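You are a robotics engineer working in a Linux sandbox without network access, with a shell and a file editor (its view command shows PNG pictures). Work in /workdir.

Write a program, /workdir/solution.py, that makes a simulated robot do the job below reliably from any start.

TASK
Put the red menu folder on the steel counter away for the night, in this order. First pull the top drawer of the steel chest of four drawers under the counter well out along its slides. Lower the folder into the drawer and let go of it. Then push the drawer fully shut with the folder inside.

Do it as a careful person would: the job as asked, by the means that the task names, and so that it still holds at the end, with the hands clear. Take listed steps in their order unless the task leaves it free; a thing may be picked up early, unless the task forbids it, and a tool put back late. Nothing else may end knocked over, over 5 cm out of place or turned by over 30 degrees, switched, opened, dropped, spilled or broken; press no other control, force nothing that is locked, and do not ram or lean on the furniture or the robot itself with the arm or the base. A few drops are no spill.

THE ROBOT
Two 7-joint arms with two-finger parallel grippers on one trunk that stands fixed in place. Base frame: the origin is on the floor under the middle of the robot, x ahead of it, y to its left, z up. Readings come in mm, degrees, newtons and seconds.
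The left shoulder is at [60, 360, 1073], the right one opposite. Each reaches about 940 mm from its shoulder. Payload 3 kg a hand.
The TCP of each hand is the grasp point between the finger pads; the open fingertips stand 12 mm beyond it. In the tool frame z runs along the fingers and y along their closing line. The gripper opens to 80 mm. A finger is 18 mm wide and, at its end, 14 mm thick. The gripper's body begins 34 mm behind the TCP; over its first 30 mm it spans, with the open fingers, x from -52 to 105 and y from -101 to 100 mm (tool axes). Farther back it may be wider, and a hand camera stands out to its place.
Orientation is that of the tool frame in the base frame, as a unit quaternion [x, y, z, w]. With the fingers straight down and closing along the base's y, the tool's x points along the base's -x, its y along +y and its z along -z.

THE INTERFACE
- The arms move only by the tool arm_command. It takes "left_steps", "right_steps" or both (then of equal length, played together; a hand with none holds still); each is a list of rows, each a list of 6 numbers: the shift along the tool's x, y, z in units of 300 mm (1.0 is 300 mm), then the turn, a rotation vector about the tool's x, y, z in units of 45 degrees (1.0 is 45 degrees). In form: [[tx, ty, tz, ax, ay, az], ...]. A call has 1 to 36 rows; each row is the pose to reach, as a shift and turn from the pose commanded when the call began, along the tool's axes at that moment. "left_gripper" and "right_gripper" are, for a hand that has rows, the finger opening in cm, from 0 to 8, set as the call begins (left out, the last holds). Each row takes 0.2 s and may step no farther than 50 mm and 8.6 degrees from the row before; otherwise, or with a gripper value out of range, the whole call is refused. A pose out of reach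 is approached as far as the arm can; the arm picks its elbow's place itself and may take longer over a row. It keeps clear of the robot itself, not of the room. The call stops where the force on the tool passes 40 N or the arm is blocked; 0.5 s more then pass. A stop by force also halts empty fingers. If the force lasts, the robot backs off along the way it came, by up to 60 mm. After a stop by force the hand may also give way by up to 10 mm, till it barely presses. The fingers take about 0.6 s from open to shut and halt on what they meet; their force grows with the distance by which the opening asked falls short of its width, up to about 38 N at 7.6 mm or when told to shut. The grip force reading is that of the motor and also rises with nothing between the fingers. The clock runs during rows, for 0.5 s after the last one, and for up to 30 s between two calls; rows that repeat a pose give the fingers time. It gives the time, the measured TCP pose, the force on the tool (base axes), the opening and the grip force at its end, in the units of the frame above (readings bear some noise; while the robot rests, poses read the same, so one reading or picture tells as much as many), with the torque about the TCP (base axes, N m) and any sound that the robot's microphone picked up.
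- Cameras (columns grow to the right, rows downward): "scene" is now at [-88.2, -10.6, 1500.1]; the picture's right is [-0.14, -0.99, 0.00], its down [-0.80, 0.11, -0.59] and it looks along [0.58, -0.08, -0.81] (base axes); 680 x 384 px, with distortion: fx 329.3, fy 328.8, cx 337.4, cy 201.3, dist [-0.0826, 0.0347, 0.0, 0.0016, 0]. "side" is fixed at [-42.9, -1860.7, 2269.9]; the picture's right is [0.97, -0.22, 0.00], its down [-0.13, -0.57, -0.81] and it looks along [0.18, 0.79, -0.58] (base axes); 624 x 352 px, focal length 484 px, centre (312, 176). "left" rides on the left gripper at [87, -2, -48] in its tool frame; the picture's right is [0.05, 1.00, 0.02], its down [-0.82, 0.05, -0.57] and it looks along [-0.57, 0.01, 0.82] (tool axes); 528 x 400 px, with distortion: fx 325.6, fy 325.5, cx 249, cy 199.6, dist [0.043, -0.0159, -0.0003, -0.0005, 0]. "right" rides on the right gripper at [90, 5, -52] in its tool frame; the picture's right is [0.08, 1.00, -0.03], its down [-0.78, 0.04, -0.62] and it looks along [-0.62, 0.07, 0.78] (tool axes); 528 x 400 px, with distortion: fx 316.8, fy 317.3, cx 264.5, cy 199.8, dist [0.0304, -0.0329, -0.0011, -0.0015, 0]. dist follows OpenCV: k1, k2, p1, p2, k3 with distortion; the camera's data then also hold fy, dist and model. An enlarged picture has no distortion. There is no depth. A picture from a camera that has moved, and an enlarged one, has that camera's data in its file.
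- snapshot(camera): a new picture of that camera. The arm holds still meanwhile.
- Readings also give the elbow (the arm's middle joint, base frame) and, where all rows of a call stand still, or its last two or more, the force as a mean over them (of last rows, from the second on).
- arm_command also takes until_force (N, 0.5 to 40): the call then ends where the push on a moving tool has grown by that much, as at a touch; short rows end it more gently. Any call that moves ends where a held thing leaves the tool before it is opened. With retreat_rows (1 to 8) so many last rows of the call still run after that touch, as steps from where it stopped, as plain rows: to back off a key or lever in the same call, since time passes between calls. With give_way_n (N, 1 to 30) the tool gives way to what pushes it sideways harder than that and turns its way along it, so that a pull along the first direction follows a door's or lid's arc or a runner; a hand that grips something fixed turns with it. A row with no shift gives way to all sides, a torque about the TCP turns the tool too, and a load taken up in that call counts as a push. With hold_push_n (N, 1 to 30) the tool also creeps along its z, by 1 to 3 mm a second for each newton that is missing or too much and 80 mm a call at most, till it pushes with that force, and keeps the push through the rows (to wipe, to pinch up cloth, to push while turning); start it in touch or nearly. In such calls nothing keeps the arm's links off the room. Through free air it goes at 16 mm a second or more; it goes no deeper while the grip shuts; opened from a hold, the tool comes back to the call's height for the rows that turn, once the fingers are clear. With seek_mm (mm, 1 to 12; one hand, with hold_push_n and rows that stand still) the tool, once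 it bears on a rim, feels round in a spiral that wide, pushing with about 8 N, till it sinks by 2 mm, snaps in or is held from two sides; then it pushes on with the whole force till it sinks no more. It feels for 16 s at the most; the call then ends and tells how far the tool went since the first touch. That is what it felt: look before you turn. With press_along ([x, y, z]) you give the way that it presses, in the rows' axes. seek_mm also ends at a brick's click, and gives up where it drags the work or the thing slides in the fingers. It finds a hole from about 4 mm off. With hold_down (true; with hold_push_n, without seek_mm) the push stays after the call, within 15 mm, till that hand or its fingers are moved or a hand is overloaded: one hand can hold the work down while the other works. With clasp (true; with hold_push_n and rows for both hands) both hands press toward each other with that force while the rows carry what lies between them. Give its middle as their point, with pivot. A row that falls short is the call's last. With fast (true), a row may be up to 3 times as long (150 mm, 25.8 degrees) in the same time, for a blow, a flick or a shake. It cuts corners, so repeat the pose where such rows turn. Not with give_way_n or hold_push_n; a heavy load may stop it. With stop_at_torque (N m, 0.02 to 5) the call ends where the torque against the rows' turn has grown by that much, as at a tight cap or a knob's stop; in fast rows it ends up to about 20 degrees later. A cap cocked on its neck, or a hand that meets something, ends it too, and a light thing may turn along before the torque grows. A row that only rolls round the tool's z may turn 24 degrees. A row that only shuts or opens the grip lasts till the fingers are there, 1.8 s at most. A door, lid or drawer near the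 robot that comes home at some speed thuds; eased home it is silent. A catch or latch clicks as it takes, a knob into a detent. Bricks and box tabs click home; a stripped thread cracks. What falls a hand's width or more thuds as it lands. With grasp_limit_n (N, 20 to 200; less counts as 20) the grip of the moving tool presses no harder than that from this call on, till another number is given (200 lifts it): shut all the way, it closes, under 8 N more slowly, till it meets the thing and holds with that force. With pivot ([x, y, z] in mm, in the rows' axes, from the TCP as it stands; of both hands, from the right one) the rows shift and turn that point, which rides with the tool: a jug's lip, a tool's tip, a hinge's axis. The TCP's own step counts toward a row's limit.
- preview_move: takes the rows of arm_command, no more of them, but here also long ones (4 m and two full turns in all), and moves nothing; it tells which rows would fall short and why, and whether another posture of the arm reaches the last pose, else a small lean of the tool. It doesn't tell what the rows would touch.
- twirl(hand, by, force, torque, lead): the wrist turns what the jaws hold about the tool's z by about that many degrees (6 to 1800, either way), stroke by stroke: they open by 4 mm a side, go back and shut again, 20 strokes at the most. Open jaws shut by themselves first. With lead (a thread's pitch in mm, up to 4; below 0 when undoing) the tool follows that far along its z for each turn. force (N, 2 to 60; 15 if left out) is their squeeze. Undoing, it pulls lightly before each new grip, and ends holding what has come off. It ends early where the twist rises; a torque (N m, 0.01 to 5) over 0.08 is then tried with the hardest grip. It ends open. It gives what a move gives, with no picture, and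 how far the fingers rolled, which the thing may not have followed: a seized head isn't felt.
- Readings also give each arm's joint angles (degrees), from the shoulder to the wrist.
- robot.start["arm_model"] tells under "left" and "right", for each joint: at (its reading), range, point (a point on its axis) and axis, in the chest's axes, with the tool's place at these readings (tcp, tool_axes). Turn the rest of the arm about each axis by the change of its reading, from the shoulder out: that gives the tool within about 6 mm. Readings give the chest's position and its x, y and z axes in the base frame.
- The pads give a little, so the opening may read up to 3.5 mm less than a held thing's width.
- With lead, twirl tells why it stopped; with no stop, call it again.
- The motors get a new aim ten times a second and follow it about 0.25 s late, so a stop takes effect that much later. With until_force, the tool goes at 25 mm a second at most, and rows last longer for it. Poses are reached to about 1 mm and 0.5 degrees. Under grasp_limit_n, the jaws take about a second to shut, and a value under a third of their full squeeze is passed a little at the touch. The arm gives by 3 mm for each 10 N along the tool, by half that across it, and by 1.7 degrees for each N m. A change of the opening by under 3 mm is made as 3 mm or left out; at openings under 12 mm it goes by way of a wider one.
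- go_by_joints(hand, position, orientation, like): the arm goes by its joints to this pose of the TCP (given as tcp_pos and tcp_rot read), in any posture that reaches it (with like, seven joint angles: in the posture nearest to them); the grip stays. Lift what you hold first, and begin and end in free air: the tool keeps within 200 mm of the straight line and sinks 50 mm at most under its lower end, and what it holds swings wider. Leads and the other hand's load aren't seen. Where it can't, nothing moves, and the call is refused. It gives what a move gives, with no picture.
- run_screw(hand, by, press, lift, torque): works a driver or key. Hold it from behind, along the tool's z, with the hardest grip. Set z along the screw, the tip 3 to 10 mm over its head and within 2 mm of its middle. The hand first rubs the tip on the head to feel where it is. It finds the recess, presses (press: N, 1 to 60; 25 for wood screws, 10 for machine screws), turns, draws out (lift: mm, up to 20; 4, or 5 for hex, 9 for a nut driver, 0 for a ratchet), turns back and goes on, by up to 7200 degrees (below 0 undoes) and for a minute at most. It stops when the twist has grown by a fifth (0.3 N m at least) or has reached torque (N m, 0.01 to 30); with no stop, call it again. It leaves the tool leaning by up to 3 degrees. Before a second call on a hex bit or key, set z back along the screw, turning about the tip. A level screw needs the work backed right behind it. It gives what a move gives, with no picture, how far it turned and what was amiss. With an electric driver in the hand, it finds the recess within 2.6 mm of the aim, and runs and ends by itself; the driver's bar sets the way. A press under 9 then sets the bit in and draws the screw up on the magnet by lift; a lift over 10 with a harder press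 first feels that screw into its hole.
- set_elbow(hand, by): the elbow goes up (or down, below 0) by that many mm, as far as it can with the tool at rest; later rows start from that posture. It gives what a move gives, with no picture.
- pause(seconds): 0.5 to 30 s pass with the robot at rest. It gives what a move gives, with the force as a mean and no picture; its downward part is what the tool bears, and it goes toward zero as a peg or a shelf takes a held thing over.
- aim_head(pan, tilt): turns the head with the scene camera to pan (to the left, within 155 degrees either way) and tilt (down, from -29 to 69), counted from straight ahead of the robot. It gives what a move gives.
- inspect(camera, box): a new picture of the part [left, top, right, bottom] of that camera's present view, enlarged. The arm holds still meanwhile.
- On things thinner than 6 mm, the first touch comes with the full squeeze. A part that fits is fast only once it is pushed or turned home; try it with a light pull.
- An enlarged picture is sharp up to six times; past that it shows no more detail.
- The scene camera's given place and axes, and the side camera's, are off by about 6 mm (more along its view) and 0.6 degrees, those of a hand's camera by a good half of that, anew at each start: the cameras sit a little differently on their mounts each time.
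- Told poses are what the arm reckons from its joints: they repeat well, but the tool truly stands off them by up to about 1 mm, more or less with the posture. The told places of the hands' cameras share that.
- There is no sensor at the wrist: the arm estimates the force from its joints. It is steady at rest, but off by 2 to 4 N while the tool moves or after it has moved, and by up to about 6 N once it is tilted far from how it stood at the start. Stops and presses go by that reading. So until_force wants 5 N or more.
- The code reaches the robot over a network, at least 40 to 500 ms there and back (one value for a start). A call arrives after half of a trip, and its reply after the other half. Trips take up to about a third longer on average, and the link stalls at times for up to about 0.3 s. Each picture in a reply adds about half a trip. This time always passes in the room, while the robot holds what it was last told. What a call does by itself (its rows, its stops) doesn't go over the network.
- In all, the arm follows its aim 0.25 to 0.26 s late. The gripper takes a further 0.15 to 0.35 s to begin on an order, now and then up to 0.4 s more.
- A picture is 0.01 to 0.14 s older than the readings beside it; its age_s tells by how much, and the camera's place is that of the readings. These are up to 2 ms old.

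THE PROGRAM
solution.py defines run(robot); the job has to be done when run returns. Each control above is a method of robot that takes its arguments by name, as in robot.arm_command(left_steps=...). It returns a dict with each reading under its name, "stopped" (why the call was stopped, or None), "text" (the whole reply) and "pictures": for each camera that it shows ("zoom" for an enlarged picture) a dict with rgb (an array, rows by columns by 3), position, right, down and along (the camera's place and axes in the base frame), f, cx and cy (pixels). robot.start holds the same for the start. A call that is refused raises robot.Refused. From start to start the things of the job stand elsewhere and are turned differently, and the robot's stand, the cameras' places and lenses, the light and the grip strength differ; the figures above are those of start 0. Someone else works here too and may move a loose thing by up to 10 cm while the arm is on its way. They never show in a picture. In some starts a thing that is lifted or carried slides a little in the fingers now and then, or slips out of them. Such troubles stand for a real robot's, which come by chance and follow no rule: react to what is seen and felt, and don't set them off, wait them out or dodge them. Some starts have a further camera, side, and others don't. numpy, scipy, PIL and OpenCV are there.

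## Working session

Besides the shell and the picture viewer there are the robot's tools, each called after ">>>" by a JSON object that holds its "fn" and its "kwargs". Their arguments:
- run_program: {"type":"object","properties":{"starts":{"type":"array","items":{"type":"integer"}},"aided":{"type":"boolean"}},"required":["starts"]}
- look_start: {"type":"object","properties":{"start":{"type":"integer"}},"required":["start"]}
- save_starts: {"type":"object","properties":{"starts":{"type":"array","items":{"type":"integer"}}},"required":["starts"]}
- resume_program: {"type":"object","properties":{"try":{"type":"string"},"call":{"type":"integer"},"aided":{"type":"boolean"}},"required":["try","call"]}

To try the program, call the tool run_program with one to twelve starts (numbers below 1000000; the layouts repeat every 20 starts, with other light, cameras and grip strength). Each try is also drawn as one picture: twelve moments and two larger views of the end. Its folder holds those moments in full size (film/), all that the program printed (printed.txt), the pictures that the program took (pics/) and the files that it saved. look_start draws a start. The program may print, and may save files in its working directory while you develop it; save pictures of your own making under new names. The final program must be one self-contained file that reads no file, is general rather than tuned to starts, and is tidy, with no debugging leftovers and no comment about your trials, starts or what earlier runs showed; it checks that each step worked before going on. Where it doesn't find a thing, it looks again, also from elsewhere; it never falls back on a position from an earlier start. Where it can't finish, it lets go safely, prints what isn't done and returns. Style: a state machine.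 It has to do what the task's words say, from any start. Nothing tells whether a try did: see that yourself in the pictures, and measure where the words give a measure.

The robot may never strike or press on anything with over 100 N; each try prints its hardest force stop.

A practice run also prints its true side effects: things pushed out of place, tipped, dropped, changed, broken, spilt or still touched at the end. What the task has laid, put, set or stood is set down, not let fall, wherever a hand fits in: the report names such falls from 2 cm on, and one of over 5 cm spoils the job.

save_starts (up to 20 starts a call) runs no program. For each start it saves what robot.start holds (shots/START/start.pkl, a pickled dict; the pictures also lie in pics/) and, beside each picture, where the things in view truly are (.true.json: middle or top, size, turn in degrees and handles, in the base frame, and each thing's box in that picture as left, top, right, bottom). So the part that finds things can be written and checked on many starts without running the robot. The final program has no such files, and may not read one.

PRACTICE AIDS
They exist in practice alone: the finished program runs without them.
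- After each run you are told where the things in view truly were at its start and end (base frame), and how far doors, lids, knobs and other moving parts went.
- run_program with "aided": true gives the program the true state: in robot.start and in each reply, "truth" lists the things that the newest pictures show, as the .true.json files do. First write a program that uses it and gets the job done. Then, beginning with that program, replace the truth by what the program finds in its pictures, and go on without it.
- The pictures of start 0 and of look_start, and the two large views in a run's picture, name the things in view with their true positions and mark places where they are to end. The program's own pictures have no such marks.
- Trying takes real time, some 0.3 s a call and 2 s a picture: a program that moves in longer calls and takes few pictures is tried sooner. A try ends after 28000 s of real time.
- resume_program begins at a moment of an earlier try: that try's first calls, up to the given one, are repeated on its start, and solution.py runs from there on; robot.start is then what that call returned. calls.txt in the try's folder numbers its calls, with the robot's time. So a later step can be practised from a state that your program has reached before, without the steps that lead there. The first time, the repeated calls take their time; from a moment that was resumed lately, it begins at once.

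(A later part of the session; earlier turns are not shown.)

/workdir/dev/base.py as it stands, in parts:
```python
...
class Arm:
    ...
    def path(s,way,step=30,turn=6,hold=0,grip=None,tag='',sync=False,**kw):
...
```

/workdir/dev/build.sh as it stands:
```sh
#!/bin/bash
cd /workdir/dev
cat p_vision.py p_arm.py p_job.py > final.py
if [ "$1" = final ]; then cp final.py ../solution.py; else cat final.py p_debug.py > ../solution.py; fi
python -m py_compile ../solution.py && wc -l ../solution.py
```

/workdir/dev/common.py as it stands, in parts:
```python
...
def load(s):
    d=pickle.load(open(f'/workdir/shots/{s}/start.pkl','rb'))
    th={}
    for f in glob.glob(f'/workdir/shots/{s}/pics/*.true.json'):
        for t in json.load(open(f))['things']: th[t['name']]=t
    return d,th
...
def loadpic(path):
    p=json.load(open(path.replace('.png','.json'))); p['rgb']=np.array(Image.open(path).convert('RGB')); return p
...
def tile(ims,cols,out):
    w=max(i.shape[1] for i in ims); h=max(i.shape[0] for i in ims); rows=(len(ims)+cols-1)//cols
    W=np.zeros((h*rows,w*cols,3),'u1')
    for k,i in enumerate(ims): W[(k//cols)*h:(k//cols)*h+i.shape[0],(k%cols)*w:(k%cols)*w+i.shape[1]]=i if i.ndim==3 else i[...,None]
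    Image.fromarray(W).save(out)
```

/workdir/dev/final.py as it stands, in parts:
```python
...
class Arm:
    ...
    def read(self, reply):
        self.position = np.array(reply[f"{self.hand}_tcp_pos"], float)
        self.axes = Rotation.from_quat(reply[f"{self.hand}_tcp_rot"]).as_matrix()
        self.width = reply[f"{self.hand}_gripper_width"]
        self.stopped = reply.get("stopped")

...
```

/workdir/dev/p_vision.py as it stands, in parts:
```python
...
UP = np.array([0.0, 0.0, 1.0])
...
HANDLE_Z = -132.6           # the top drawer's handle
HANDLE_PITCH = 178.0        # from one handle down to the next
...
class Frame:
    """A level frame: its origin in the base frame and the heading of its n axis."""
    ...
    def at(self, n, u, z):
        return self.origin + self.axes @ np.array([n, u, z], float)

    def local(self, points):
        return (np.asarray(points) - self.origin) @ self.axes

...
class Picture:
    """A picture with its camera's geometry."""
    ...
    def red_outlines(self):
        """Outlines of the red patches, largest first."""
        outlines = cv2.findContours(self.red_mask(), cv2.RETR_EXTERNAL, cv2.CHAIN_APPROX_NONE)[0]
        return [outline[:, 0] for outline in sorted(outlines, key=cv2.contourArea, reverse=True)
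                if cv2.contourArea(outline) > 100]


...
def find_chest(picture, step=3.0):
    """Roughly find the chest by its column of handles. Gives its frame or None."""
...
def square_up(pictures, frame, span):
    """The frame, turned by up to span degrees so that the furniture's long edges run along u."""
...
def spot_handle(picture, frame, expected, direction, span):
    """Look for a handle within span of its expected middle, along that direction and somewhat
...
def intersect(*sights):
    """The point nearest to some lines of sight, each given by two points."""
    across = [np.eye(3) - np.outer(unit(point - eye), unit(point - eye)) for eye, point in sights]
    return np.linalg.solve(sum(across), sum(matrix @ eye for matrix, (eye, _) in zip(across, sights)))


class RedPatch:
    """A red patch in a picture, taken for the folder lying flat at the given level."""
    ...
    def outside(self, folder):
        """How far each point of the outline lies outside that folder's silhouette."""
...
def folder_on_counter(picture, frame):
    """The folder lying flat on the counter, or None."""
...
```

```bash
cd /workdir/dev && cat p_arm.py p_debug.py common.py; cat x3.sh; ls ../runs | tail -20; du -sh ../runs; df -h /workdir | tail -1
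```

```text
# ---------------------------------------------------------------------------- motion

def between(start, goals, step, turn):
    """Poses from the start through the goals, no farther apart than step and turn."""
    poses = []
    for (position, axes), (goal, goal_axes) in zip([start, *goals], goals):
        spin = Rotation.from_matrix(goal_axes @ axes.T).as_rotvec()
        count = int(max(np.linalg.norm(goal - position) / step, np.degrees(np.linalg.norm(spin)) / turn)) + 1
        poses += [(position + (goal - position) * part, Rotation.from_rotvec(spin * part).as_matrix() @ axes)
                  for part in np.arange(1, count + 1) / count]
    return poses


class Arm:
    """One arm. A pose is the TCP's position with the tool's axes, in the base frame."""

    def __init__(self, robot, hand):
        self.robot, self.hand = robot, hand
        self.read(robot.start)

    def read(self, reply):
        self.position = np.array(reply[f"{self.hand}_tcp_pos"], float)
        self.axes = Rotation.from_quat(reply[f"{self.hand}_tcp_rot"]).as_matrix()
        self.width = reply[f"{self.hand}_gripper_width"]
        self.stopped = reply.get("stopped")

    def shifted(self, shift):
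        return self.position + shift, self.axes

    def ahead(self, distance):
        return self.shifted(distance * self.axes[:, 2])

    def command(self, poses, opening=None, **options):
        options[f"{self.hand}_steps"] = [
            [*((position - self.position) @ self.axes / 300.0),
             *(np.degrees(Rotation.from_matrix(self.axes.T @ axes).as_rotvec()) / 45.0)] for position, axes in poses]
        if opening is not None:
            options[f"{self.hand}_gripper"] = opening / 10.0
        self.read(self.robot.arm_command(**options))

    def grip(self, opening, **options):
        """Open or shut the fingers in place; gives their opening afterwards."""
        self.command([self.ahead(0.0)] * 3, opening, **options)
        return self.width

    def follow(self, *goals, step=35.0, turn=5.5, slack=12.0, **options):
        """Move through the goals. Gives False if something stopped the arm on the way."""
        poses = between((self.position, self.axes), goals, step, turn)
        for first in range(0, len(poses), 36):
            part = poses[first:first + 36]
            self.command(part, **options)
            if self.stopped:
                return False
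            position, axes = part[-1]
            twist = np.degrees(Rotation.from_matrix(axes @ self.axes.T).magnitude())
            if np.linalg.norm(position - self.position) > slack or twist > slack / 4:
                raise Trouble(f"the {self.hand} hand fell short of its goal")
        return True

    def move(self, *goals, **options):
        if not self.follow(*goals, **options):
            raise Trouble(f"the {self.hand} hand was stopped: {self.stopped}")

    def touch(self, goal, step=1.5, force=6.0):
        """Creep toward the goal; gives whether the hand met something."""
        return not self.follow(goal, step=step, until_force=force)

    def swing(self, pose, posture):
        """Go by the joints, through free air, to a pose in the given posture."""
        position, axes = pose
        self.read(self.robot.go_by_joints(hand=self.hand, position=position.tolist(), like=posture,
                                          orientation=Rotation.from_matrix(axes).as_quat().tolist()))
        if self.stopped:
            raise Trouble(f"the {self.hand} arm was stopped: {self.stopped}")

    def rest_pose(self):
        """Beside the trunk, out of the scene camera's view of the work."""
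        return Frame(PARK[self.hand], 0.0).pose(0, 0, 0, 90, "near")


def within_reach(position, axes):
    """Whether the right arm reaches that pose, going by the distance from shoulder to wrist."""
    fingers = axes[:, 2]
    flange = position - 207.0 * fingers - RIGHT_SHOULDER
    along = flange @ fingers
    return np.hypot(along, np.linalg.norm(flange - along * fingers) - 88.0) < 700.0


def plan_slide(folder, longest):
    """Places of the folder on its way to overhang the counter's edge, squared up.

    It goes sideways first where it must, to pass between the polisher and the glasses,
    and turns no faster than it follows two fingertips that press on it."""
    places, last_n = [folder], folder.n - longest
    while True:
        yaw = folder.yaw - np.clip(folder.yaw, -1.0, 1.0)
        folder = replace(folder, yaw=yaw)
        leftmost = POLISHER_U - 10.0 - folder.half_span()
        goal_u = min(max(folder.u, GLASSES_U + folder.half_span()), leftmost)
        sideways = np.clip(goal_u - folder.u, -5.0, 5.0)
        to_go = min(folder.front()[0] + OVERHANG, folder.n - last_n)
        pull = np.clip(to_go, -1.0, 1.0) * min(abs(to_go), np.sqrt(25.0 - sideways ** 2)) if to_go else 0.0
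        if np.hypot(sideways, pull) < 1.0 or len(places) > 70:
            return places
        folder = replace(folder, n=folder.n - pull, u=folder.u + sideways)
        places.append(folder)


# ------------------------------------------------------------------ development only
np.set_printoptions(precision=1, suppress=True, linewidth=250)
_run = run
_logf = []
def log(*a):
    if not _logf: _logf.append(open('log.txt', 'w'))
    print(*a, file=_logf[0], flush=True)
class _Spy:
    def __init__(s, robot):
        s.r = robot; s.start = robot.start; s.Refused = robot.Refused; s.k = 0; s.true = None; s.th = {}; s.state = ''
        s.note(robot.start)
    def note(s, r):
        if 'truth' not in r: return
        th = {t['name']: t for t in r['truth'] if 'top' not in t}; s.now = th; s.th.update(th)
        if s.true is None and 'bar tool drawer' in th:
            dr = th['bar tool drawer']; h = np.array(dr['handles'][0]); n = np.array(dr['centre']) - h; n[2] = 0; n = unit(n)
            o = h + n * dr['now']; o[2] = h[2] + 132.6
            s.true = Frame(o, np.degrees(np.arctan2(n[1], n[0])))
    def held(s, r, h, fr):
        f = s.now.get('menu folder') if 'truth' in r else None; d = s.now.get('bar tool drawer') if 'truth' in r else None
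        if not f or s.state not in ('take_folder', 'lower_folder', 'shorten_grip', 'lay_folder', 'release_folder', 'recover', 'rescue_folder'):
            return 'D%.1f' % d['now'] if d and 'now' in d and 'drawer' in s.state else ''
        A = Rotation.from_quat(r[h + '_tcp_rot']).as_matrix(); c = (np.array(f['centre']) - r[h + '_tcp_pos']) @ A
        return '| in tool %s tilt %s foot %.0f D%s' % (c.round(), f['tilt'], f['foot_top_z'][0] - fr.origin[2], d and d.get('now'))
    def __getattr__(s, name):
        f = getattr(s.r, name)
        def call(**kw):
            r = f(**kw); s.k += 1; s.note(r); fr = s.true or (_job[0].frame if _job else None) or Frame([0, 0, 0], 0)
            if name == 'arm_command':
                h = 'left' if 'left_steps' in kw else 'right'
                A = fr.axes.T @ Rotation.from_quat(r[h + '_tcp_rot']).as_matrix()
                extra = {k: v for k, v in kw.items() if 'steps' not in k and k != 'press_along'}
                snd = [l for l in r['text'].split('\n') if 'sound' in l or 'hear' in l or 'microphone' in l]
                log('  %3d t%.0f %s %2d' % (s.k, r['time'], h[0].upper(), len(kw[h + '_steps'])), fr.local(r[h + '_tcp_pos']), 'pitch %.0f' % np.degrees(np.arcsin(-A[2, 2])),
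                      'F', np.array(r[h + '_wrist_force']) @ fr.axes, 'w', r[h + '_gripper_width'], 'g', r[h + '_finger_force'], 'q', np.array(r[h + '_joint angles']).round().astype(int), extra or '', (r['stopped'] or '')[11:85], snd or '', s.held(r, h, fr))
            else:
                out = ''
                if 'truth' in r and s.true:
                    f_ = s.now.get('menu folder'); d = s.now.get('bar tool drawer')
                    if f_: out += ' folder %s yaw %.0f tilt %s size %s' % (fr.local(f_['centre']), (f_['yaw'] - fr.yaw + 45) % 90 - 45, f_['tilt'], f_['size'])
                    if d and 'now' in d: out += ' drawer %.1f' % d['now']
                    o_ = s.now.get('bottle opener')
                    if o_ and 'centre' in o_: out += ' opener %s %.0f' % (fr.local(o_['centre'])[:2].round(), (o_['yaw'] - fr.yaw + 90) % 180 - 90)
                log('  %3d %s' % (s.k, name), kw if name != 'go_by_joints' else '', out)
            return r
        return call
_job = []
def _wrap(name):
    f = getattr(Job, name)
    def g(self):
        if not _job: _job.append(self)
        log('STATE', name); self.robot.state = name
        try:
            return f(self)
        finally:
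            t = self.robot.true
            if self.frame and name in ('look_around', 'measure_chest', 'open_drawer'):
                if t: log('  => frame err', t.local(self.frame.origin), 'yaw err %.2f' % (self.frame.yaw - t.yaw), 'opening', self.opening)
                else: log('  => frame', self.frame.origin, 'yaw %.2f' % self.frame.yaw, 'opening', self.opening)
            if self.folder and name in ('find_folder', 'regrip_folder'):
                fo = self.folder; c = (t or self.frame).local(self.frame.at(fo.n, fo.u, 0))
                log('  => folder', c[:2], 'yaw %.1f size %.1f %.1f' % (fo.yaw, fo.depth, fo.breadth))
    g.__name__ = name
    setattr(Job, name, g)
for _n in [k for k in 'clear_view look_around measure_chest open_drawer take_stock find_folder slide_folder take_folder lower_folder shorten_grip lay_folder release_folder close_drawer check_drawer recover give_up rescue_folder'.split() if hasattr(Job, k)]:
    _wrap(_n)
_ld = Job.look_down_on_handle
def _ld2(self):
    p, h = _ld(self); log('  => from above: own frame', self.frame.local(h), 'true frame', self.robot.true and self.robot.true.local(h)); return p, h
Job.look_down_on_handle = _ld2
_so = Job.seen_opening
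def _so2(self, p):
    s = _so(self, p); log('  => seen opening %.0f believed %.0f' % (s, self.opening)); return s
Job.seen_opening = _so2
_lg = Job.look_at_grip
def _lg2(self):
    try: return _lg(self)
    finally: log('  => grip depth', self.grip_depth)
Job.look_at_grip = _lg2
def run(robot):
    _run(_Spy(robot))
import pickle,json,glob,numpy as np,cv2
from PIL import Image
def load(s):
    d=pickle.load(open(f'/workdir/shots/{s}/start.pkl','rb'))
    th={}
    for f in glob.glob(f'/workdir/shots/{s}/pics/*.true.json'):
        for t in json.load(open(f))['things']: th[t['name']]=t
    return d,th
def frame(th):
    dr=th['bar tool drawer']; h=np.array(dr['handles'][0]); c=np.array(dr['centre'])
    n=c-h; n[2]=0; n/=np.linalg.norm(n)
    if 'glasswasher power switch' in th and "polisher's switch" in th:
        pass
    u=np.array([-n[1],n[0],0]); o=h+n*dr['now']; o[2]=th['menu folder']['foot_top_z'][0]
    return o,np.array([n,u,[0,0,1]]).T
def K(p): return np.array([[p['f'],0,p['cx']],[0,p.get('fy',p['f']),p['cy']],[0,0,1.]])
def Rc(p): return np.array([p['right'],p['down'],p['along']],float)
def proj(p,X):
    X=np.atleast_2d(np.array(X,float)); c=(X-np.array(p['position']))@Rc(p).T
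    return cv2.projectPoints(c,np.zeros(3),np.zeros(3),K(p),np.array(p.get('dist',[0]*5),float))[0][:,0]
def ray(p,uv):
    uv=np.atleast_2d(np.array(uv,float))
    q=cv2.undistortPoints(uv[:,None],K(p),np.array(p.get('dist',[0]*5),float))[:,0]
    return np.c_[q,np.ones(len(q))]@Rc(p)
def onz(p,uv,z):
    r=ray(p,uv); o=np.array(p['position']); return o+r*((z-o[2])/r[:,2:3])
def loadpic(path):
    p=json.load(open(path.replace('.png','.json'))); p['rgb']=np.array(Image.open(path).convert('RGB')); return p
def ortho(p,org,ex,ey,xr,yr,res=1.0,grid=50):
    xs=np.arange(xr[0],xr[1],res*np.sign(xr[1]-xr[0])); ys=np.arange(yr[0],yr[1],res*np.sign(yr[1]-yr[0]))
    X=org+xs[None,:,None]*ex+ys[:,None,None]*ey
    c=(X-np.array(p['position']))@Rc(p).T
    a=c[...,0]/c[...,2]; b=c[...,1]/c[...,2]; d=p.get('dist',[0]*5); r2=a*a+b*b
    k=1+d[0]*r2+d[1]*r2*r2
    u=p['f']*(a*k+2*d[2]*a*b+d[3]*(r2+2*a*a))+p['cx']; v=p.get('fy',p['f'])*(b*k+d[2]*(r2+2*b*b)+2*d[3]*a*b)+p['cy']
    u[(c[...,2]<10)|(r2>2)]=-99
    im=cv2.remap(p['rgb'],u.astype('f4'),v.astype('f4'),cv2.INTER_CUBIC)
    if grid:
        for i,x in enumerate(xs):
            if abs(x/grid-round(x/grid))*grid<res/2:
                im[::6,i]=(0,255,0)
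                if round(x)%(2*grid)==0: cv2.putText(im,'%d'%round(x),(i+2,10),0,0.35,(255,255,0))
        for j,y in enumerate(ys):
            if abs(y/grid-round(y/grid))*grid<res/2:
                im[j,::6]=(0,255,0); cv2.putText(im,'%d'%round(y),(2,j-2),0,0.35,(255,255,0))
    return im
def tile(ims,cols,out):
    w=max(i.shape[1] for i in ims); h=max(i.shape[0] for i in ims); rows=(len(ims)+cols-1)//cols
    W=np.zeros((h*rows,w*cols,3),'u1')
    for k,i in enumerate(ims): W[(k//cols)*h:(k//cols)*h+i.shape[0],(k%cols)*w:(k%cols)*w+i.shape[1]]=i if i.ndim==3 else i[...,None]
    Image.fromarray(W).save(out)
# usage: x3.sh file.py  -> solution.py = build + experiment (defines exp(job, spy))
cd /workdir/dev; ./build.sh >/dev/null
cat $1 >> ../solution.py
cat >> ../solution.py <<'E'
def true_folder(spy):
    f = spy.th['menu folder']; fr = spy.true; c = fr.local(f['centre']); y = (f['yaw'] - fr.yaw + 90) % 180 - 90; s = f['size']
    return Folder(c[0], c[1], y, s[0], s[1]) if abs(y) < 45 else Folder(c[0], c[1], (y + 45) % 90 - 45, s[1], s[0])
def run(robot):
    spy=_Spy(robot); job=Job(spy); _job.append(job); spy.state='lower_folder'
    if spy.true is None: spy.snapshot(camera='scene')
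    job.frame=spy.true; job.opening=spy.th['bar tool drawer']['now']; job.folder=true_folder(spy)
    try:
        exp(job, spy)
    except Trouble as t: print(t)
    robot.pause(seconds=1)
E
032_start23
032_start3
032_start9
033_start49
034_start23
035_start22
035_start35
035_start40
035_start42
035_start43
035_start6
036_start40
037_start15
037_start2
037_start23
037_start3
037_start35
037_start43
037_start49
037_start9
1.2G	../runs
/dev/vda        252G  2.7G   79G   4% /
```

```bash
cd /workdir/runs && ls 037_start49 037_start35; ls 037_start49/pics | head -60; head -c 6000 037_start49/printed.txt; echo; ls 037_start35/pics | head -80; cat 037_start35/printed.txt | head -40
```

```text
037_start35:
calls.txt
film
film.png
log.txt
pics
printed.txt
solution.py

037_start49:
calls.txt
film
film.png
log.txt
pics
printed.txt
solution.py
000_left.json
000_left.png
000_right.json
000_right.png
000_scene.json
000_scene.png
000_side.json
000_side.png
005_scene.json
005_scene.png
009_right.json
009_right.png
011_right.json
011_right.png
032_scene.json
032_scene.png
036_right.json
036_right.png
038_right.json
038_right.png
048_right.json
048_right.png
052_right.json
052_right.png
056_right.json
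056_right.png
060_right.json
060_right.png
064_right.json
064_right.png
068_right.json
068_right.png
072_right.json
072_right.png
076_right.json
076_right.png
080_right.json
080_right.png
083_right.json
083_right.png
087_right.json
087_right.png
091_right.json
091_right.png
095_right.json
095_right.png
099_right.json
099_right.png
1000_right.json
1000_right.png
1003_right.json
1003_right.png
1006_right.json
1006_right.png
1009_right.json
1009_right.png
1012_right.json
1012_right.png
1015_right.json
1015_right.png

000_left.json
000_left.png
000_right.json
000_right.png
000_scene.json
000_scene.png
000_side.json
000_side.png
005_scene.json
005_scene.png
008_right.json
008_right.png
011_right.json
011_right.png
031_scene.json
031_scene.png
035_right.json
035_right.png
037_right.json
037_right.png
046_right.json
046_right.png
050_right.json
050_right.png
055_right.json
055_right.png
062_scene.json
062_scene.png
066_right.json
066_right.png
070_right.json
070_right.png
075_right.json
075_right.png
081_scene.json
081_scene.png
084_right.json
084_right.png
088_right.json
088_right.png
093_right.json
093_right.png
100_scene.json
100_scene.png
103_right.json
103_right.png
107_right.json
107_right.png
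111_right.json
111_right.png
117_scene.json
117_scene.png
120_right.json
120_right.png
124_right.json
124_right.png
128_right.json
128_right.png
134_scene.json
134_scene.png
137_right.json
137_right.png
141_right.json
141_right.png
145_right.json
145_right.png
151_scene.json
151_scene.png
154_right.json
154_right.png
157_right.json
157_right.png
162_right.json
162_right.png
Setback in take_folder: the folder's edge does not show between the fingers
Setback in take_folder: the folder's edge does not show between the fingers
Setback in take_folder: the folder's edge does not show between the fingers
Setback in take_folder: the folder's edge does not show between the fingers
Setback in take_folder: the folder's edge does not show between the fingers
Setback in take_folder: the folder's edge does not show between the fingers
Setback in take_folder: the folder's edge does not show between the fingers
Not done: the folder does not lie in the drawer.
Not done: the drawer is not shut with the folder inside.
```

```bash
cd /workdir/runs && python - <<'E'
import os,glob,re
for f in glob.glob('037_start49/pics/*'):
    k=int(os.path.basename(f).split('_')[0])
    if k>100: os.remove(f)
E
cd /workdir/dev && python - <<'E'
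from common import *
ims=[loadpic(f'/workdir/runs/037_start49/pics/{k}_right.png')['rgb'] for k in ('048','052')]+[loadpic(f'/workdir/runs/037_start35/pics/{k}_right.png')['rgb'] for k in ('050','055')]
ims+= [loadpic(p)['rgb'] for p in sorted(glob.glob('/workdir/runs/037_start2/pics/*_right.png'))[6:8]]
print(sorted(glob.glob('/workdir/runs/037_start2/pics/*_right.png')))
tile(ims,2,'/tmp/t.png')
E
sed -n 55,75p ../runs/037_start49/log.txt | cut -c1-260
```

```text
['/workdir/runs/037_start2/pics/000_right.png', '/workdir/runs/037_start2/pics/008_right.png', '/workdir/runs/037_start2/pics/011_right.png', '/workdir/runs/037_start2/pics/035_right.png', '/workdir/runs/037_start2/pics/037_right.png', '/workdir/runs/037_start2/pics/046_right.png', '/workdir/runs/037_start2/pics/051_right.png', '/workdir/runs/037_start2/pics/056_right.png', '/workdir/runs/037_start2/pics/061_right.png', '/workdir/runs/037_start2/pics/064_right.png', '/workdir/runs/037_start2/pics/098_right.png']
   39 snapshot {'camera': 'right'}  folder [  65.6 -137.4   11.4] yaw 2 tilt 0 size [279.0, 206.0, 22.0] drawer 358.2
STATE find_folder
   40 go_by_joints   folder [  65.6 -137.4   11.4] yaw 2 tilt 0 size [279.0, 206.0, 22.0] drawer 358.2
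   41 t100 R  5 [ -53.6 -141.3  271.7] pitch 50 F [-0.7  1.  -0.9] w 80.0 g 0.0 q [-36 -30  71 126 -13  57 -95] {'right_gripper': 8.0}   
   42 snapshot {'camera': 'right'}  folder [  65.6 -137.4   11.4] yaw 2 tilt 0 size [279.0, 206.0, 22.0] drawer 358.2
  => folder [  71.3 -140. ] yaw 2.0 size 282.6 207.6
STATE take_folder
   43 t103 R  4 [-107.4 -146.4  271.9] pitch 70 F [ 2.3  0.5 -0.4] w 80.0 g 0.1 q [ -24  -24   62  123    1   64 -101]    | in tool [ 73.  -7. 304.] tilt 0 foot 0 D358.2
   44 go_by_joints   folder [  65.6 -137.4   11.4] yaw 2 tilt 0 size [279.0, 206.0, 22.0] drawer 358.2
   45 snapshot {'camera': 'right'}  folder [  65.6 -137.4   11.4] yaw 2 tilt 0 size [279.0, 206.0, 22.0] drawer 358.2
STATE find_folder
   46 go_by_joints   folder [  65.6 -137.4   11.4] yaw 2 tilt 0 size [279.0, 206.0, 22.0] drawer 358.2
   47 t115 R  5 [ -54.3 -140.5  271.5] pitch 50 F [ 0.9  1.5 -1.2] w 80.0 g 0.0 q [-36 -30  71 125 -13  56 -96] {'right_gripper': 8.0}   
   48 snapshot {'camera': 'right'}  folder [  65.6 -137.4   11.4] yaw 2 tilt 0 size [279.0, 206.0, 22.0] drawer 358.2
  => folder [  71.3 -140. ] yaw 2.0 size 282.8 207.8
STATE take_folder
   49 t117 R  4 [-107.5 -146.7  272.7] pitch 70 F [1.4 1.3 0.2] w 80.0 g 0.1 q [ -24  -23   62  123    1   64 -101]    | in tool [ 72.  -8. 305.] tilt 0 foot 0 D358.2
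   50 go_by_joints   folder [  65.6 -137.4   11.4] yaw 2 tilt 0 size [279.0, 206.0, 22.0] drawer 358.2
   51 snapshot {'camera': 'right'}  folder [  65.6 -137.4   11.4] yaw 2 tilt 0 size [279.0, 206.0, 22.0] drawer 358.2
STATE find_folder
   52 go_by_joints   folder [  65.6 -137.4   11.4] yaw 2 tilt 0 size [279.0, 206.0, 22.0] drawer 358.2
```

View /tmp/t.png

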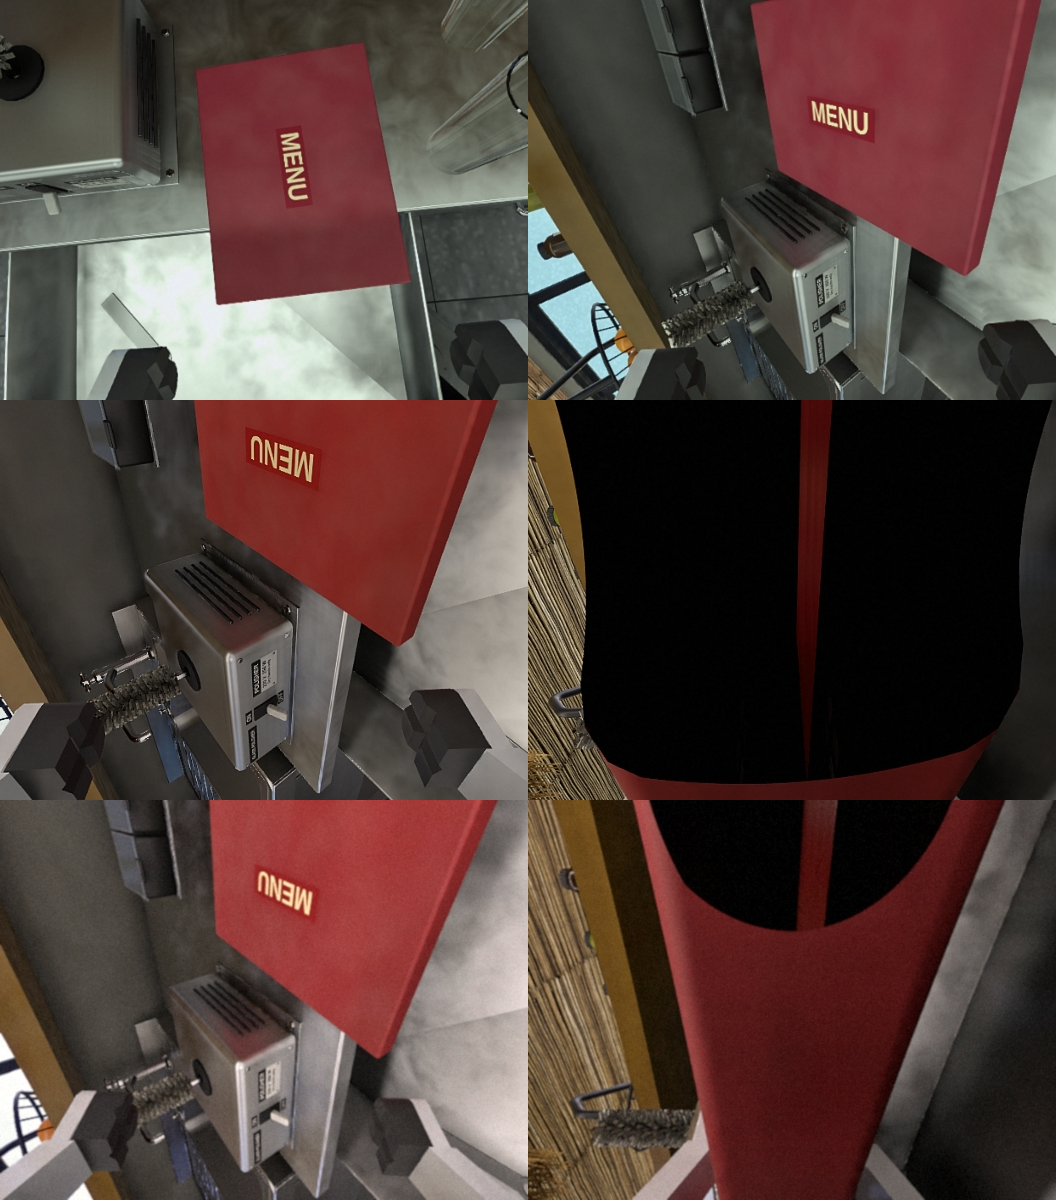

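```bash
cd /workdir/dev && python - <<'E'
from common import *
from scipy.spatial.transform import Rotation
np.set_printoptions(precision=2,suppress=True)
for s in range(40):
    d,th=load(s)
    A=Rotation.from_quat(d['right_tcp_rot']).as_matrix(); p=d['pictures']['right']
    print(s,((np.array(p['position'])-d['right_tcp_pos'])@A).round(), np.array(p['along'])@A, round(p['f']), end=' | ' if s%2==0 else '\n')
E
grep -n "STATE take_folder" -A9 ../runs/037_start35/log.txt | head -24 | cut -c1-260; grep "=> frame\|grip depth" ../runs/037_start{2,3,9,15,23,43,49}/log.txt | grep -v "opening None" | cut -c1-200 | head -60
```

```text
0 [ 90.   5. -52.] [-0.62  0.07  0.78] 317 | 1 [ 90.  -1. -50.] [-0.62 -0.02  0.79] 340
2 [ 94.  -3. -50.] [-0.59  0.04  0.81] 306 | 3 [ 90.   4. -51.] [-0.58  0.03  0.81] 342
4 [ 86.  -3. -49.] [-0.62 -0.01  0.79] 332 | 5 [ 87.   0. -52.] [-0.53 -0.02  0.85] 290
6 [ 90.  -5. -49.] [-0.58 -0.04  0.81] 316 | 7 [ 90.   2. -53.] [-0.53  0.03  0.85] 282
8 [ 94.  -4. -50.] [-0.5  -0.04  0.86] 340 | 9 [ 90.   5. -52.] [-0.51 -0.06  0.86] 296
10 [ 86.  -1. -48.] [-0.52 -0.02  0.86] 283 | 11 [ 90.   3. -47.] [-0.58  0.05  0.81] 351
12 [ 85.  -3. -50.] [-0.55 -0.03  0.83] 295 | 13 [ 89.  -0. -48.] [-0.52 -0.02  0.85] 281
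14 [ 92.  -5. -48.] [-0.53  0.04  0.85] 322 | 15 [ 96.   3. -52.] [-0.53 -0.05  0.85] 295
16 [ 91.   2. -51.] [-0.52  0.05  0.85] 291 | 17 [ 92.   4. -48.] [-0.56 -0.05  0.82] 326
18 [ 90.   4. -50.] [-0.52  0.    0.86] 331 | 19 [ 89.  -5. -47.] [-0.51 -0.06  0.86] 349
20 [ 88.  -2. -53.] [-0.51 -0.04  0.86] 266 | 21 [ 96.   2. -52.] [-0.57 -0.    0.82] 295
22 [ 87.   1. -52.] [-0.49 -0.02  0.87] 330 | 23 [ 91.  -3. -52.] [-0.59  0.02  0.81] 284
24 [ 86.   3. -49.] [-0.55 -0.02  0.84] 301 | 25 [ 90.   4. -52.] [-0.56 -0.02  0.83] 286
26 [ 92.   1. -50.] [-0.51 -0.04  0.86] 283 | 27 [ 92.  -4. -47.] [-0.63 -0.04  0.78] 307
28 [ 85.  -4. -47.] [-0.55  0.02  0.84] 285 | 29 [ 84.   4. -48.] [-0.54  0.07  0.84] 269
30 [ 89.   0. -48.] [-0.63 -0.03  0.78] 276 | 31 [ 91.   3. -52.] [-0.51  0.04  0.86] 340
32 [ 89.  -3. -48.] [-0.57  0.01  0.82] 347 | 33 [ 87.  -0. -52.] [-0.62 -0.02  0.79] 330
34 [ 92.  -2. -52.] [-0.53  0.05  0.85] 339 | 35 [ 86.  -3. -47.] [-0.59  0.07  0.81] 340
36 [ 88.  -4. -51.] [-0.5  -0.04  0.86] 338 | 37 [ 87.  -1. -48.] [-0.54  0.04  0.84] 334
38 [ 91.   0. -48.] [-0.51 -0.04  0.86] 340 | 39 [ 88.   4. -53.] [-0.5   0.06  0.86] 297
52:STATE take_folder
53-   37 t69 R  4 [ -99.3 -143.8  270.2] pitch 70 F [ 0.7 -2.7 -1.2] w 80.0 g 0.1 q [  17    5    7  109  -13   49 -144]    | in tool [ 78.   8. 303.] tilt 0 foot 0 D399.3
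54-   38 go_by_joints   folder [  76.8 -152.8   11.4] yaw -2 tilt 0 size [284.0, 209.0, 21.0] drawer 399.3
55-   39 snapshot {'camera': 'right'}  folder [  76.8 -152.8   11.4] yaw -2 tilt 0 size [284.0, 209.0, 21.0] drawer 399.3
56-   40 t76 R  8 [ -91.6 -144.7   11.2] pitch -0 F [ 1.2 -1.2 -1.4] w 60.1 g 0.0 q [  34   35   -3  124 -140   73   78] {'right_gripper': 6.0}   | in tool [  3.  -0. 169.] tilt 0 foot 0 D399.3
57-   41 t80 R  8 [ -31.5 -146.1   10. ] pitch 0 F [ 1.  -1.2 -0.1] w 60.1 g 0.1 q [  31   40   -4  114 -142   67   77] {'until_force': 10.0}   | in tool [  5.  -2. 109.] tilt 0 foot 0 D399.3
58-   42 t81 R  3 [ -31.4 -145.3   11.2] pitch -0 F [ 1.4 -1.   3.5] w 21.4 g 27.5 q [  31   40   -4  114 -142   67   76] {'right_gripper': 0.0}   | in tool [  4.  -0. 109.] tilt 0 foot 0 D399.3
59-   43 snapshot {'camera': 'right'}  folder [  77.9 -153.7   11.4] yaw -2 tilt 0 size [284.0, 209.0, 21.0] drawer 399.3 opener [-124.  207.] 83
60-  => grip depth None
61-STATE recover
--
74:STATE take_folder
75-   52 t99 R  4 [ -99.2 -144.6  270.2] pitch 70 F [ 1.1 -0.9 -0.3] w 80.0 g 0.1 q [  22    5    1  110  -13   48 -144]    | in tool [ 77.   8. 304.] tilt 0 foot 0 D399.3
76-   53 go_by_joints   folder [  77.9 -153.7   11.4] yaw -2 tilt 0 size [284.0, 209.0, 21.0] drawer 399.3
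77-   54 snapshot {'camera': 'right'}  folder [  77.9 -153.7   11.4] yaw -2 tilt 0 size [284.0, 209.0, 21.0] drawer 399.3
78-   55 t106 R  8 [ -91.2 -143.7   12.1] pitch -0 F [ 2.2 -0.7  0.2] w 60.1 g 0.0 q [  35   35   -4  124 -139   73   78] {'right_gripper': 6.0}   | in tool [  5.   1. 169.] tilt 0 foot 0 D399.3
79-   56 t109 R  8 [ -31.1 -145.2    9.6] pitch -0 F [2.5 0.3 2. ] w 60.1 g 0.1 q [  32   40   -5  113 -142   67   76] {'until_force': 10.0}   | in tool [  4.  -2. 109.] tilt 0 foot 0 D399.3
80-   57 t111 R  3 [ -31.3 -145.2   11.4] pitch -0 F [0.8 0.2 4.6] w 21.4 g 27.9 q [  32   40   -5  114 -142   67   76] {'right_gripper': 0.0}   | in tool [  4.   0. 109.] tilt 0 foot 0 D399.3
81-   58 snapshot {'camera': 'right'}  folder [  77.9 -153.7   11.4] yaw -2 tilt 0 size [284.0, 209.0, 21.0] drawer 399.3 opener [-124.  207.] 83
82-  => grip depth None
83-STATE recover
--
96:STATE take_folder
97-   67 t129 R  4 [-100.5 -144.6  270.1] pitch 70 F [ 0.5 -0.3  0.9] w 80.0 g 0.1 q [  22    5    1  110  -13   48 -144]    | in tool [ 79.   9. 304.] tilt 0 foot 0 D399.3
../runs/037_start2/log.txt:  => frame err [ 0.9 -6.   2.3] yaw err 0.09 opening 0.0
../runs/037_start2/log.txt:  => frame err [ 0.9 -6.  -0.3] yaw err 0.09 opening 400.7796336715078
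../runs/037_start2/log.txt:  => grip depth 29.83836030359008
../runs/037_start2/log.txt:  => grip depth 29.423987988125752
../runs/037_start2/log.txt:  => grip depth 1.8058461280778146
../runs/037_start3/log.txt:  => frame err [-3.4  1.9  4.5] yaw err -0.12 opening 26.489314542386595
../runs/037_start3/log.txt:  => frame err [-3.4  1.9 -0.5] yaw err -0.12 opening 399.8074501242723
../runs/037_start3/log.txt:  => grip depth 34.69741508540006
../runs/037_start3/log.txt:  => grip depth 34.16635184496683
../runs/037_start3/log.txt:  => grip depth 1.4154431736219024
../runs/037_start9/log.txt:  => frame err [  4.7 -17.4   0.6] yaw err 0.11 opening 65.59526841543475
../runs/037_start9/log.txt:  => frame err [  4.7 -17.4   0.7] yaw err 0.11 opening 351.69725365551534
../runs/037_start9/log.txt:  => grip depth 31.370452009456063
../runs/037_start9/log.txt:  => grip depth 30.578251082813658
../runs/037_start9/log.txt:  => grip depth 0.9079053907121929
../runs/037_start15/log.txt:  => frame err [0.5 1.  1. ] yaw err -0.24 opening 0.1664651886803199
../runs/037_start15/log.txt:  => frame err [0.5 1.  1. ] yaw err -0.24 opening 401.1898801543147
../runs/037_start15/log.txt:  => grip depth 30.21433630283318
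../runs/037_start15/log.txt:  => grip depth 30.17903810579663
../runs/037_start15/log.txt:  => grip depth 1.4256030807883842
../runs/037_start23/log.txt:  => frame err [ 3.6 -5.8 -2.9] yaw err 0.09 opening 34.29652925177917
../runs/037_start23/log.txt:  => frame err [ 3.6 -5.8 -0.2] yaw err 0.09 opening 400.6369086379521
../runs/037_start23/log.txt:  => grip depth 26.92588038368565
../runs/037_start23/log.txt:  => grip depth 25.614177538907743
../runs/037_start23/log.txt:  => grip depth 1.9349675483883566
../runs/037_start43/log.txt:  => frame err [-0.3  6.   1.9] yaw err 0.02 opening 28.43774284915206
../runs/037_start43/log.txt:  => frame err [-0.3  6.  -0.4] yaw err 0.02 opening 400.4848274925134
../runs/037_start43/log.txt:  => grip depth 28.53308528353388
../runs/037_start43/log.txt:  => grip depth 26.899451260750446
../runs/037_start43/log.txt:  => grip depth 1.2131293562926713
../runs/037_start49/log.txt:  => frame err [-7.8 -5.3  2.6] yaw err 0.13 opening 58.010782524224695
../runs/037_start49/log.txt:  => frame err [-7.8 -5.3  1.8] yaw err 0.13 opening 350.26081419036933
```

```bash
cd /workdir/dev && cat > /tmp/st.py <<'E'
import sys,re,glob,json
sys.path.insert(0,'/workdir/dev')
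from common import loadpic
exec(open('/workdir/dev/p_vision.py').read())
np.set_printoptions(precision=1,suppress=True,linewidth=200)
import pickle
for s in (2,3,9,15,23,35,43,49):
    d=f'/workdir/runs/037_start{s}'
    pics=sorted(glob.glob(d+'/pics/*_right.png'))
    sc=Picture(loadpic(sorted(glob.glob(d+'/pics/*_scene.png'))[1]))
    fr=square_up([sc],find_chest(sc),5.0)
    above,front=[Picture(loadpic(p)) for p in pics[1:3]]
    fa=spot_handle(above,fr,fr.at(-55,0,HANDLE_Z),fr.n,100.)
    fr=square_up([above,front],fr,2.5)
    ff=spot_handle(front,fr,fa,UP,30.)
    h=intersect((above.position,fa),(front.position,ff)); n,u,z=fr.local(h)
    second=spot_handle(front,fr,fr.at(0,u,z-HANDLE_PITCH),fr.n,45.)
    fr=Frame(fr.at(max(fr.local(second)[0],n),u,z-HANDLE_Z),fr.yaw)
    fo=None
    for p in pics[3:10]:
        P=Picture(loadpic(p)); loc=fr.local(P.position)
        if loc[2]>300: fo=folder_on_counter(P,fr); continue
        if loc[2]<60: continue
        o=P.red_outlines()[0]; pa=RedPatch(P,o,fr,0.); out=pa.outside(fo)
        print(s,p[-14:],loc,'all',np.percentile(out,[50,90,95,100]),'edge',np.percentile(np.abs(out[pa.true_edge]),[50,70,90,95]))
E
python /tmp/st.py
```

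```text
2 /037_right.png [ 227.9 -147.   181.4] all [-3.8 -1.1 -0.9  1.2] edge [ 1.5  3.7  9.8 24.8]
2 /051_right.png [-153.6 -217.7  208.9] all [-4.9  2.3  2.5  2.7] edge [3.3 4.7 6.  6.3]
3 /037_right.png [ 284.  -160.4  195.1] all [-1.7  2.8  3.2  3.8] edge [ 2.8 13.4 45.4 48.6]
3 /052_right.png [-150.4 -251.9  201.5] all [-0.6  2.   2.3  2.9] edge [1.6 2.3 7.7 8.4]
9 /038_right.png [ 255.8 -139.2  183.8] all [-1.2 -0.1  0.7  1.9] edge [ 0.9  1.2 17.4 24.2]
9 /051_right.png [-155.6 -225.6  205.5] all [0.5 3.7 5.7 6.7] edge [2.6 3.3 4.4 5.7]
15 /037_right.png [ 181.  -165.5  186.2] all [-2.   1.8  2.   2.6] edge [ 1.9  2.1  6.5 21.8]
15 /050_right.png [-159.7 -223.5  207.6] all [-0.7  3.1  3.2  3.5] edge [2.9 3.2 5.  5.8]
23 /038_right.png [ 276.4 -156.8  207.6] all [-1.8 -0.9 -0.7 -0. ] edge [ 1.7  2.5 42.8 56.2]
23 /053_right.png [-152.9 -233.1  215.2] all [-2.2  2.4  2.7  3.2] edge [2.3 2.7 3.8 4.3]
35 /037_right.png [ 173.3 -149.4  175.2] all [-1.7  1.9  2.   3.2] edge [ 1.6  1.9 12.3 25.1]
35 /050_right.png [-150.3 -221.6  205.5] all [-10.9   5.5   5.7   6.1] edge [ 8.5 10.9 12.9 13.2]
35 /070_right.png [-148.9 -222.9  205. ] all [-11.5   5.4   5.6   5.9] edge [ 8.7 11.5 13.5 13.8]
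43 /038_right.png [ 276.1 -167.7  193.5] all [-2.7  0.4  0.6  0.9] edge [ 2.4  3.  40.  48.7]
43 /051_right.png [ 113.9 -151.7  176.5] all [-2.3  0.5  0.9  2. ] edge [ 2.3  6.4 36.8 41.4]
43 /064_right.png [-149.5 -229.3  207.5] all [-0.6  7.2 30.7 81.6] edge [ 1.1  1.8 16.1 42.6]
49 /038_right.png [ 262.6 -144.3  179. ] all [-0.4  2.8  3.1  4.3] edge [ 1.2  2.8  9.8 15.6]
49 /052_right.png [-147.8 -233.3  205.7] all [-7.2  7.7  7.9  8.2] edge [ 7.9  9.6 14.5 15.4]
49 /060_right.png [-147.9 -233.3  205.8] all [-7.4  7.3  7.5  7.8] edge [ 7.6  9.7 13.8 14.6]
```

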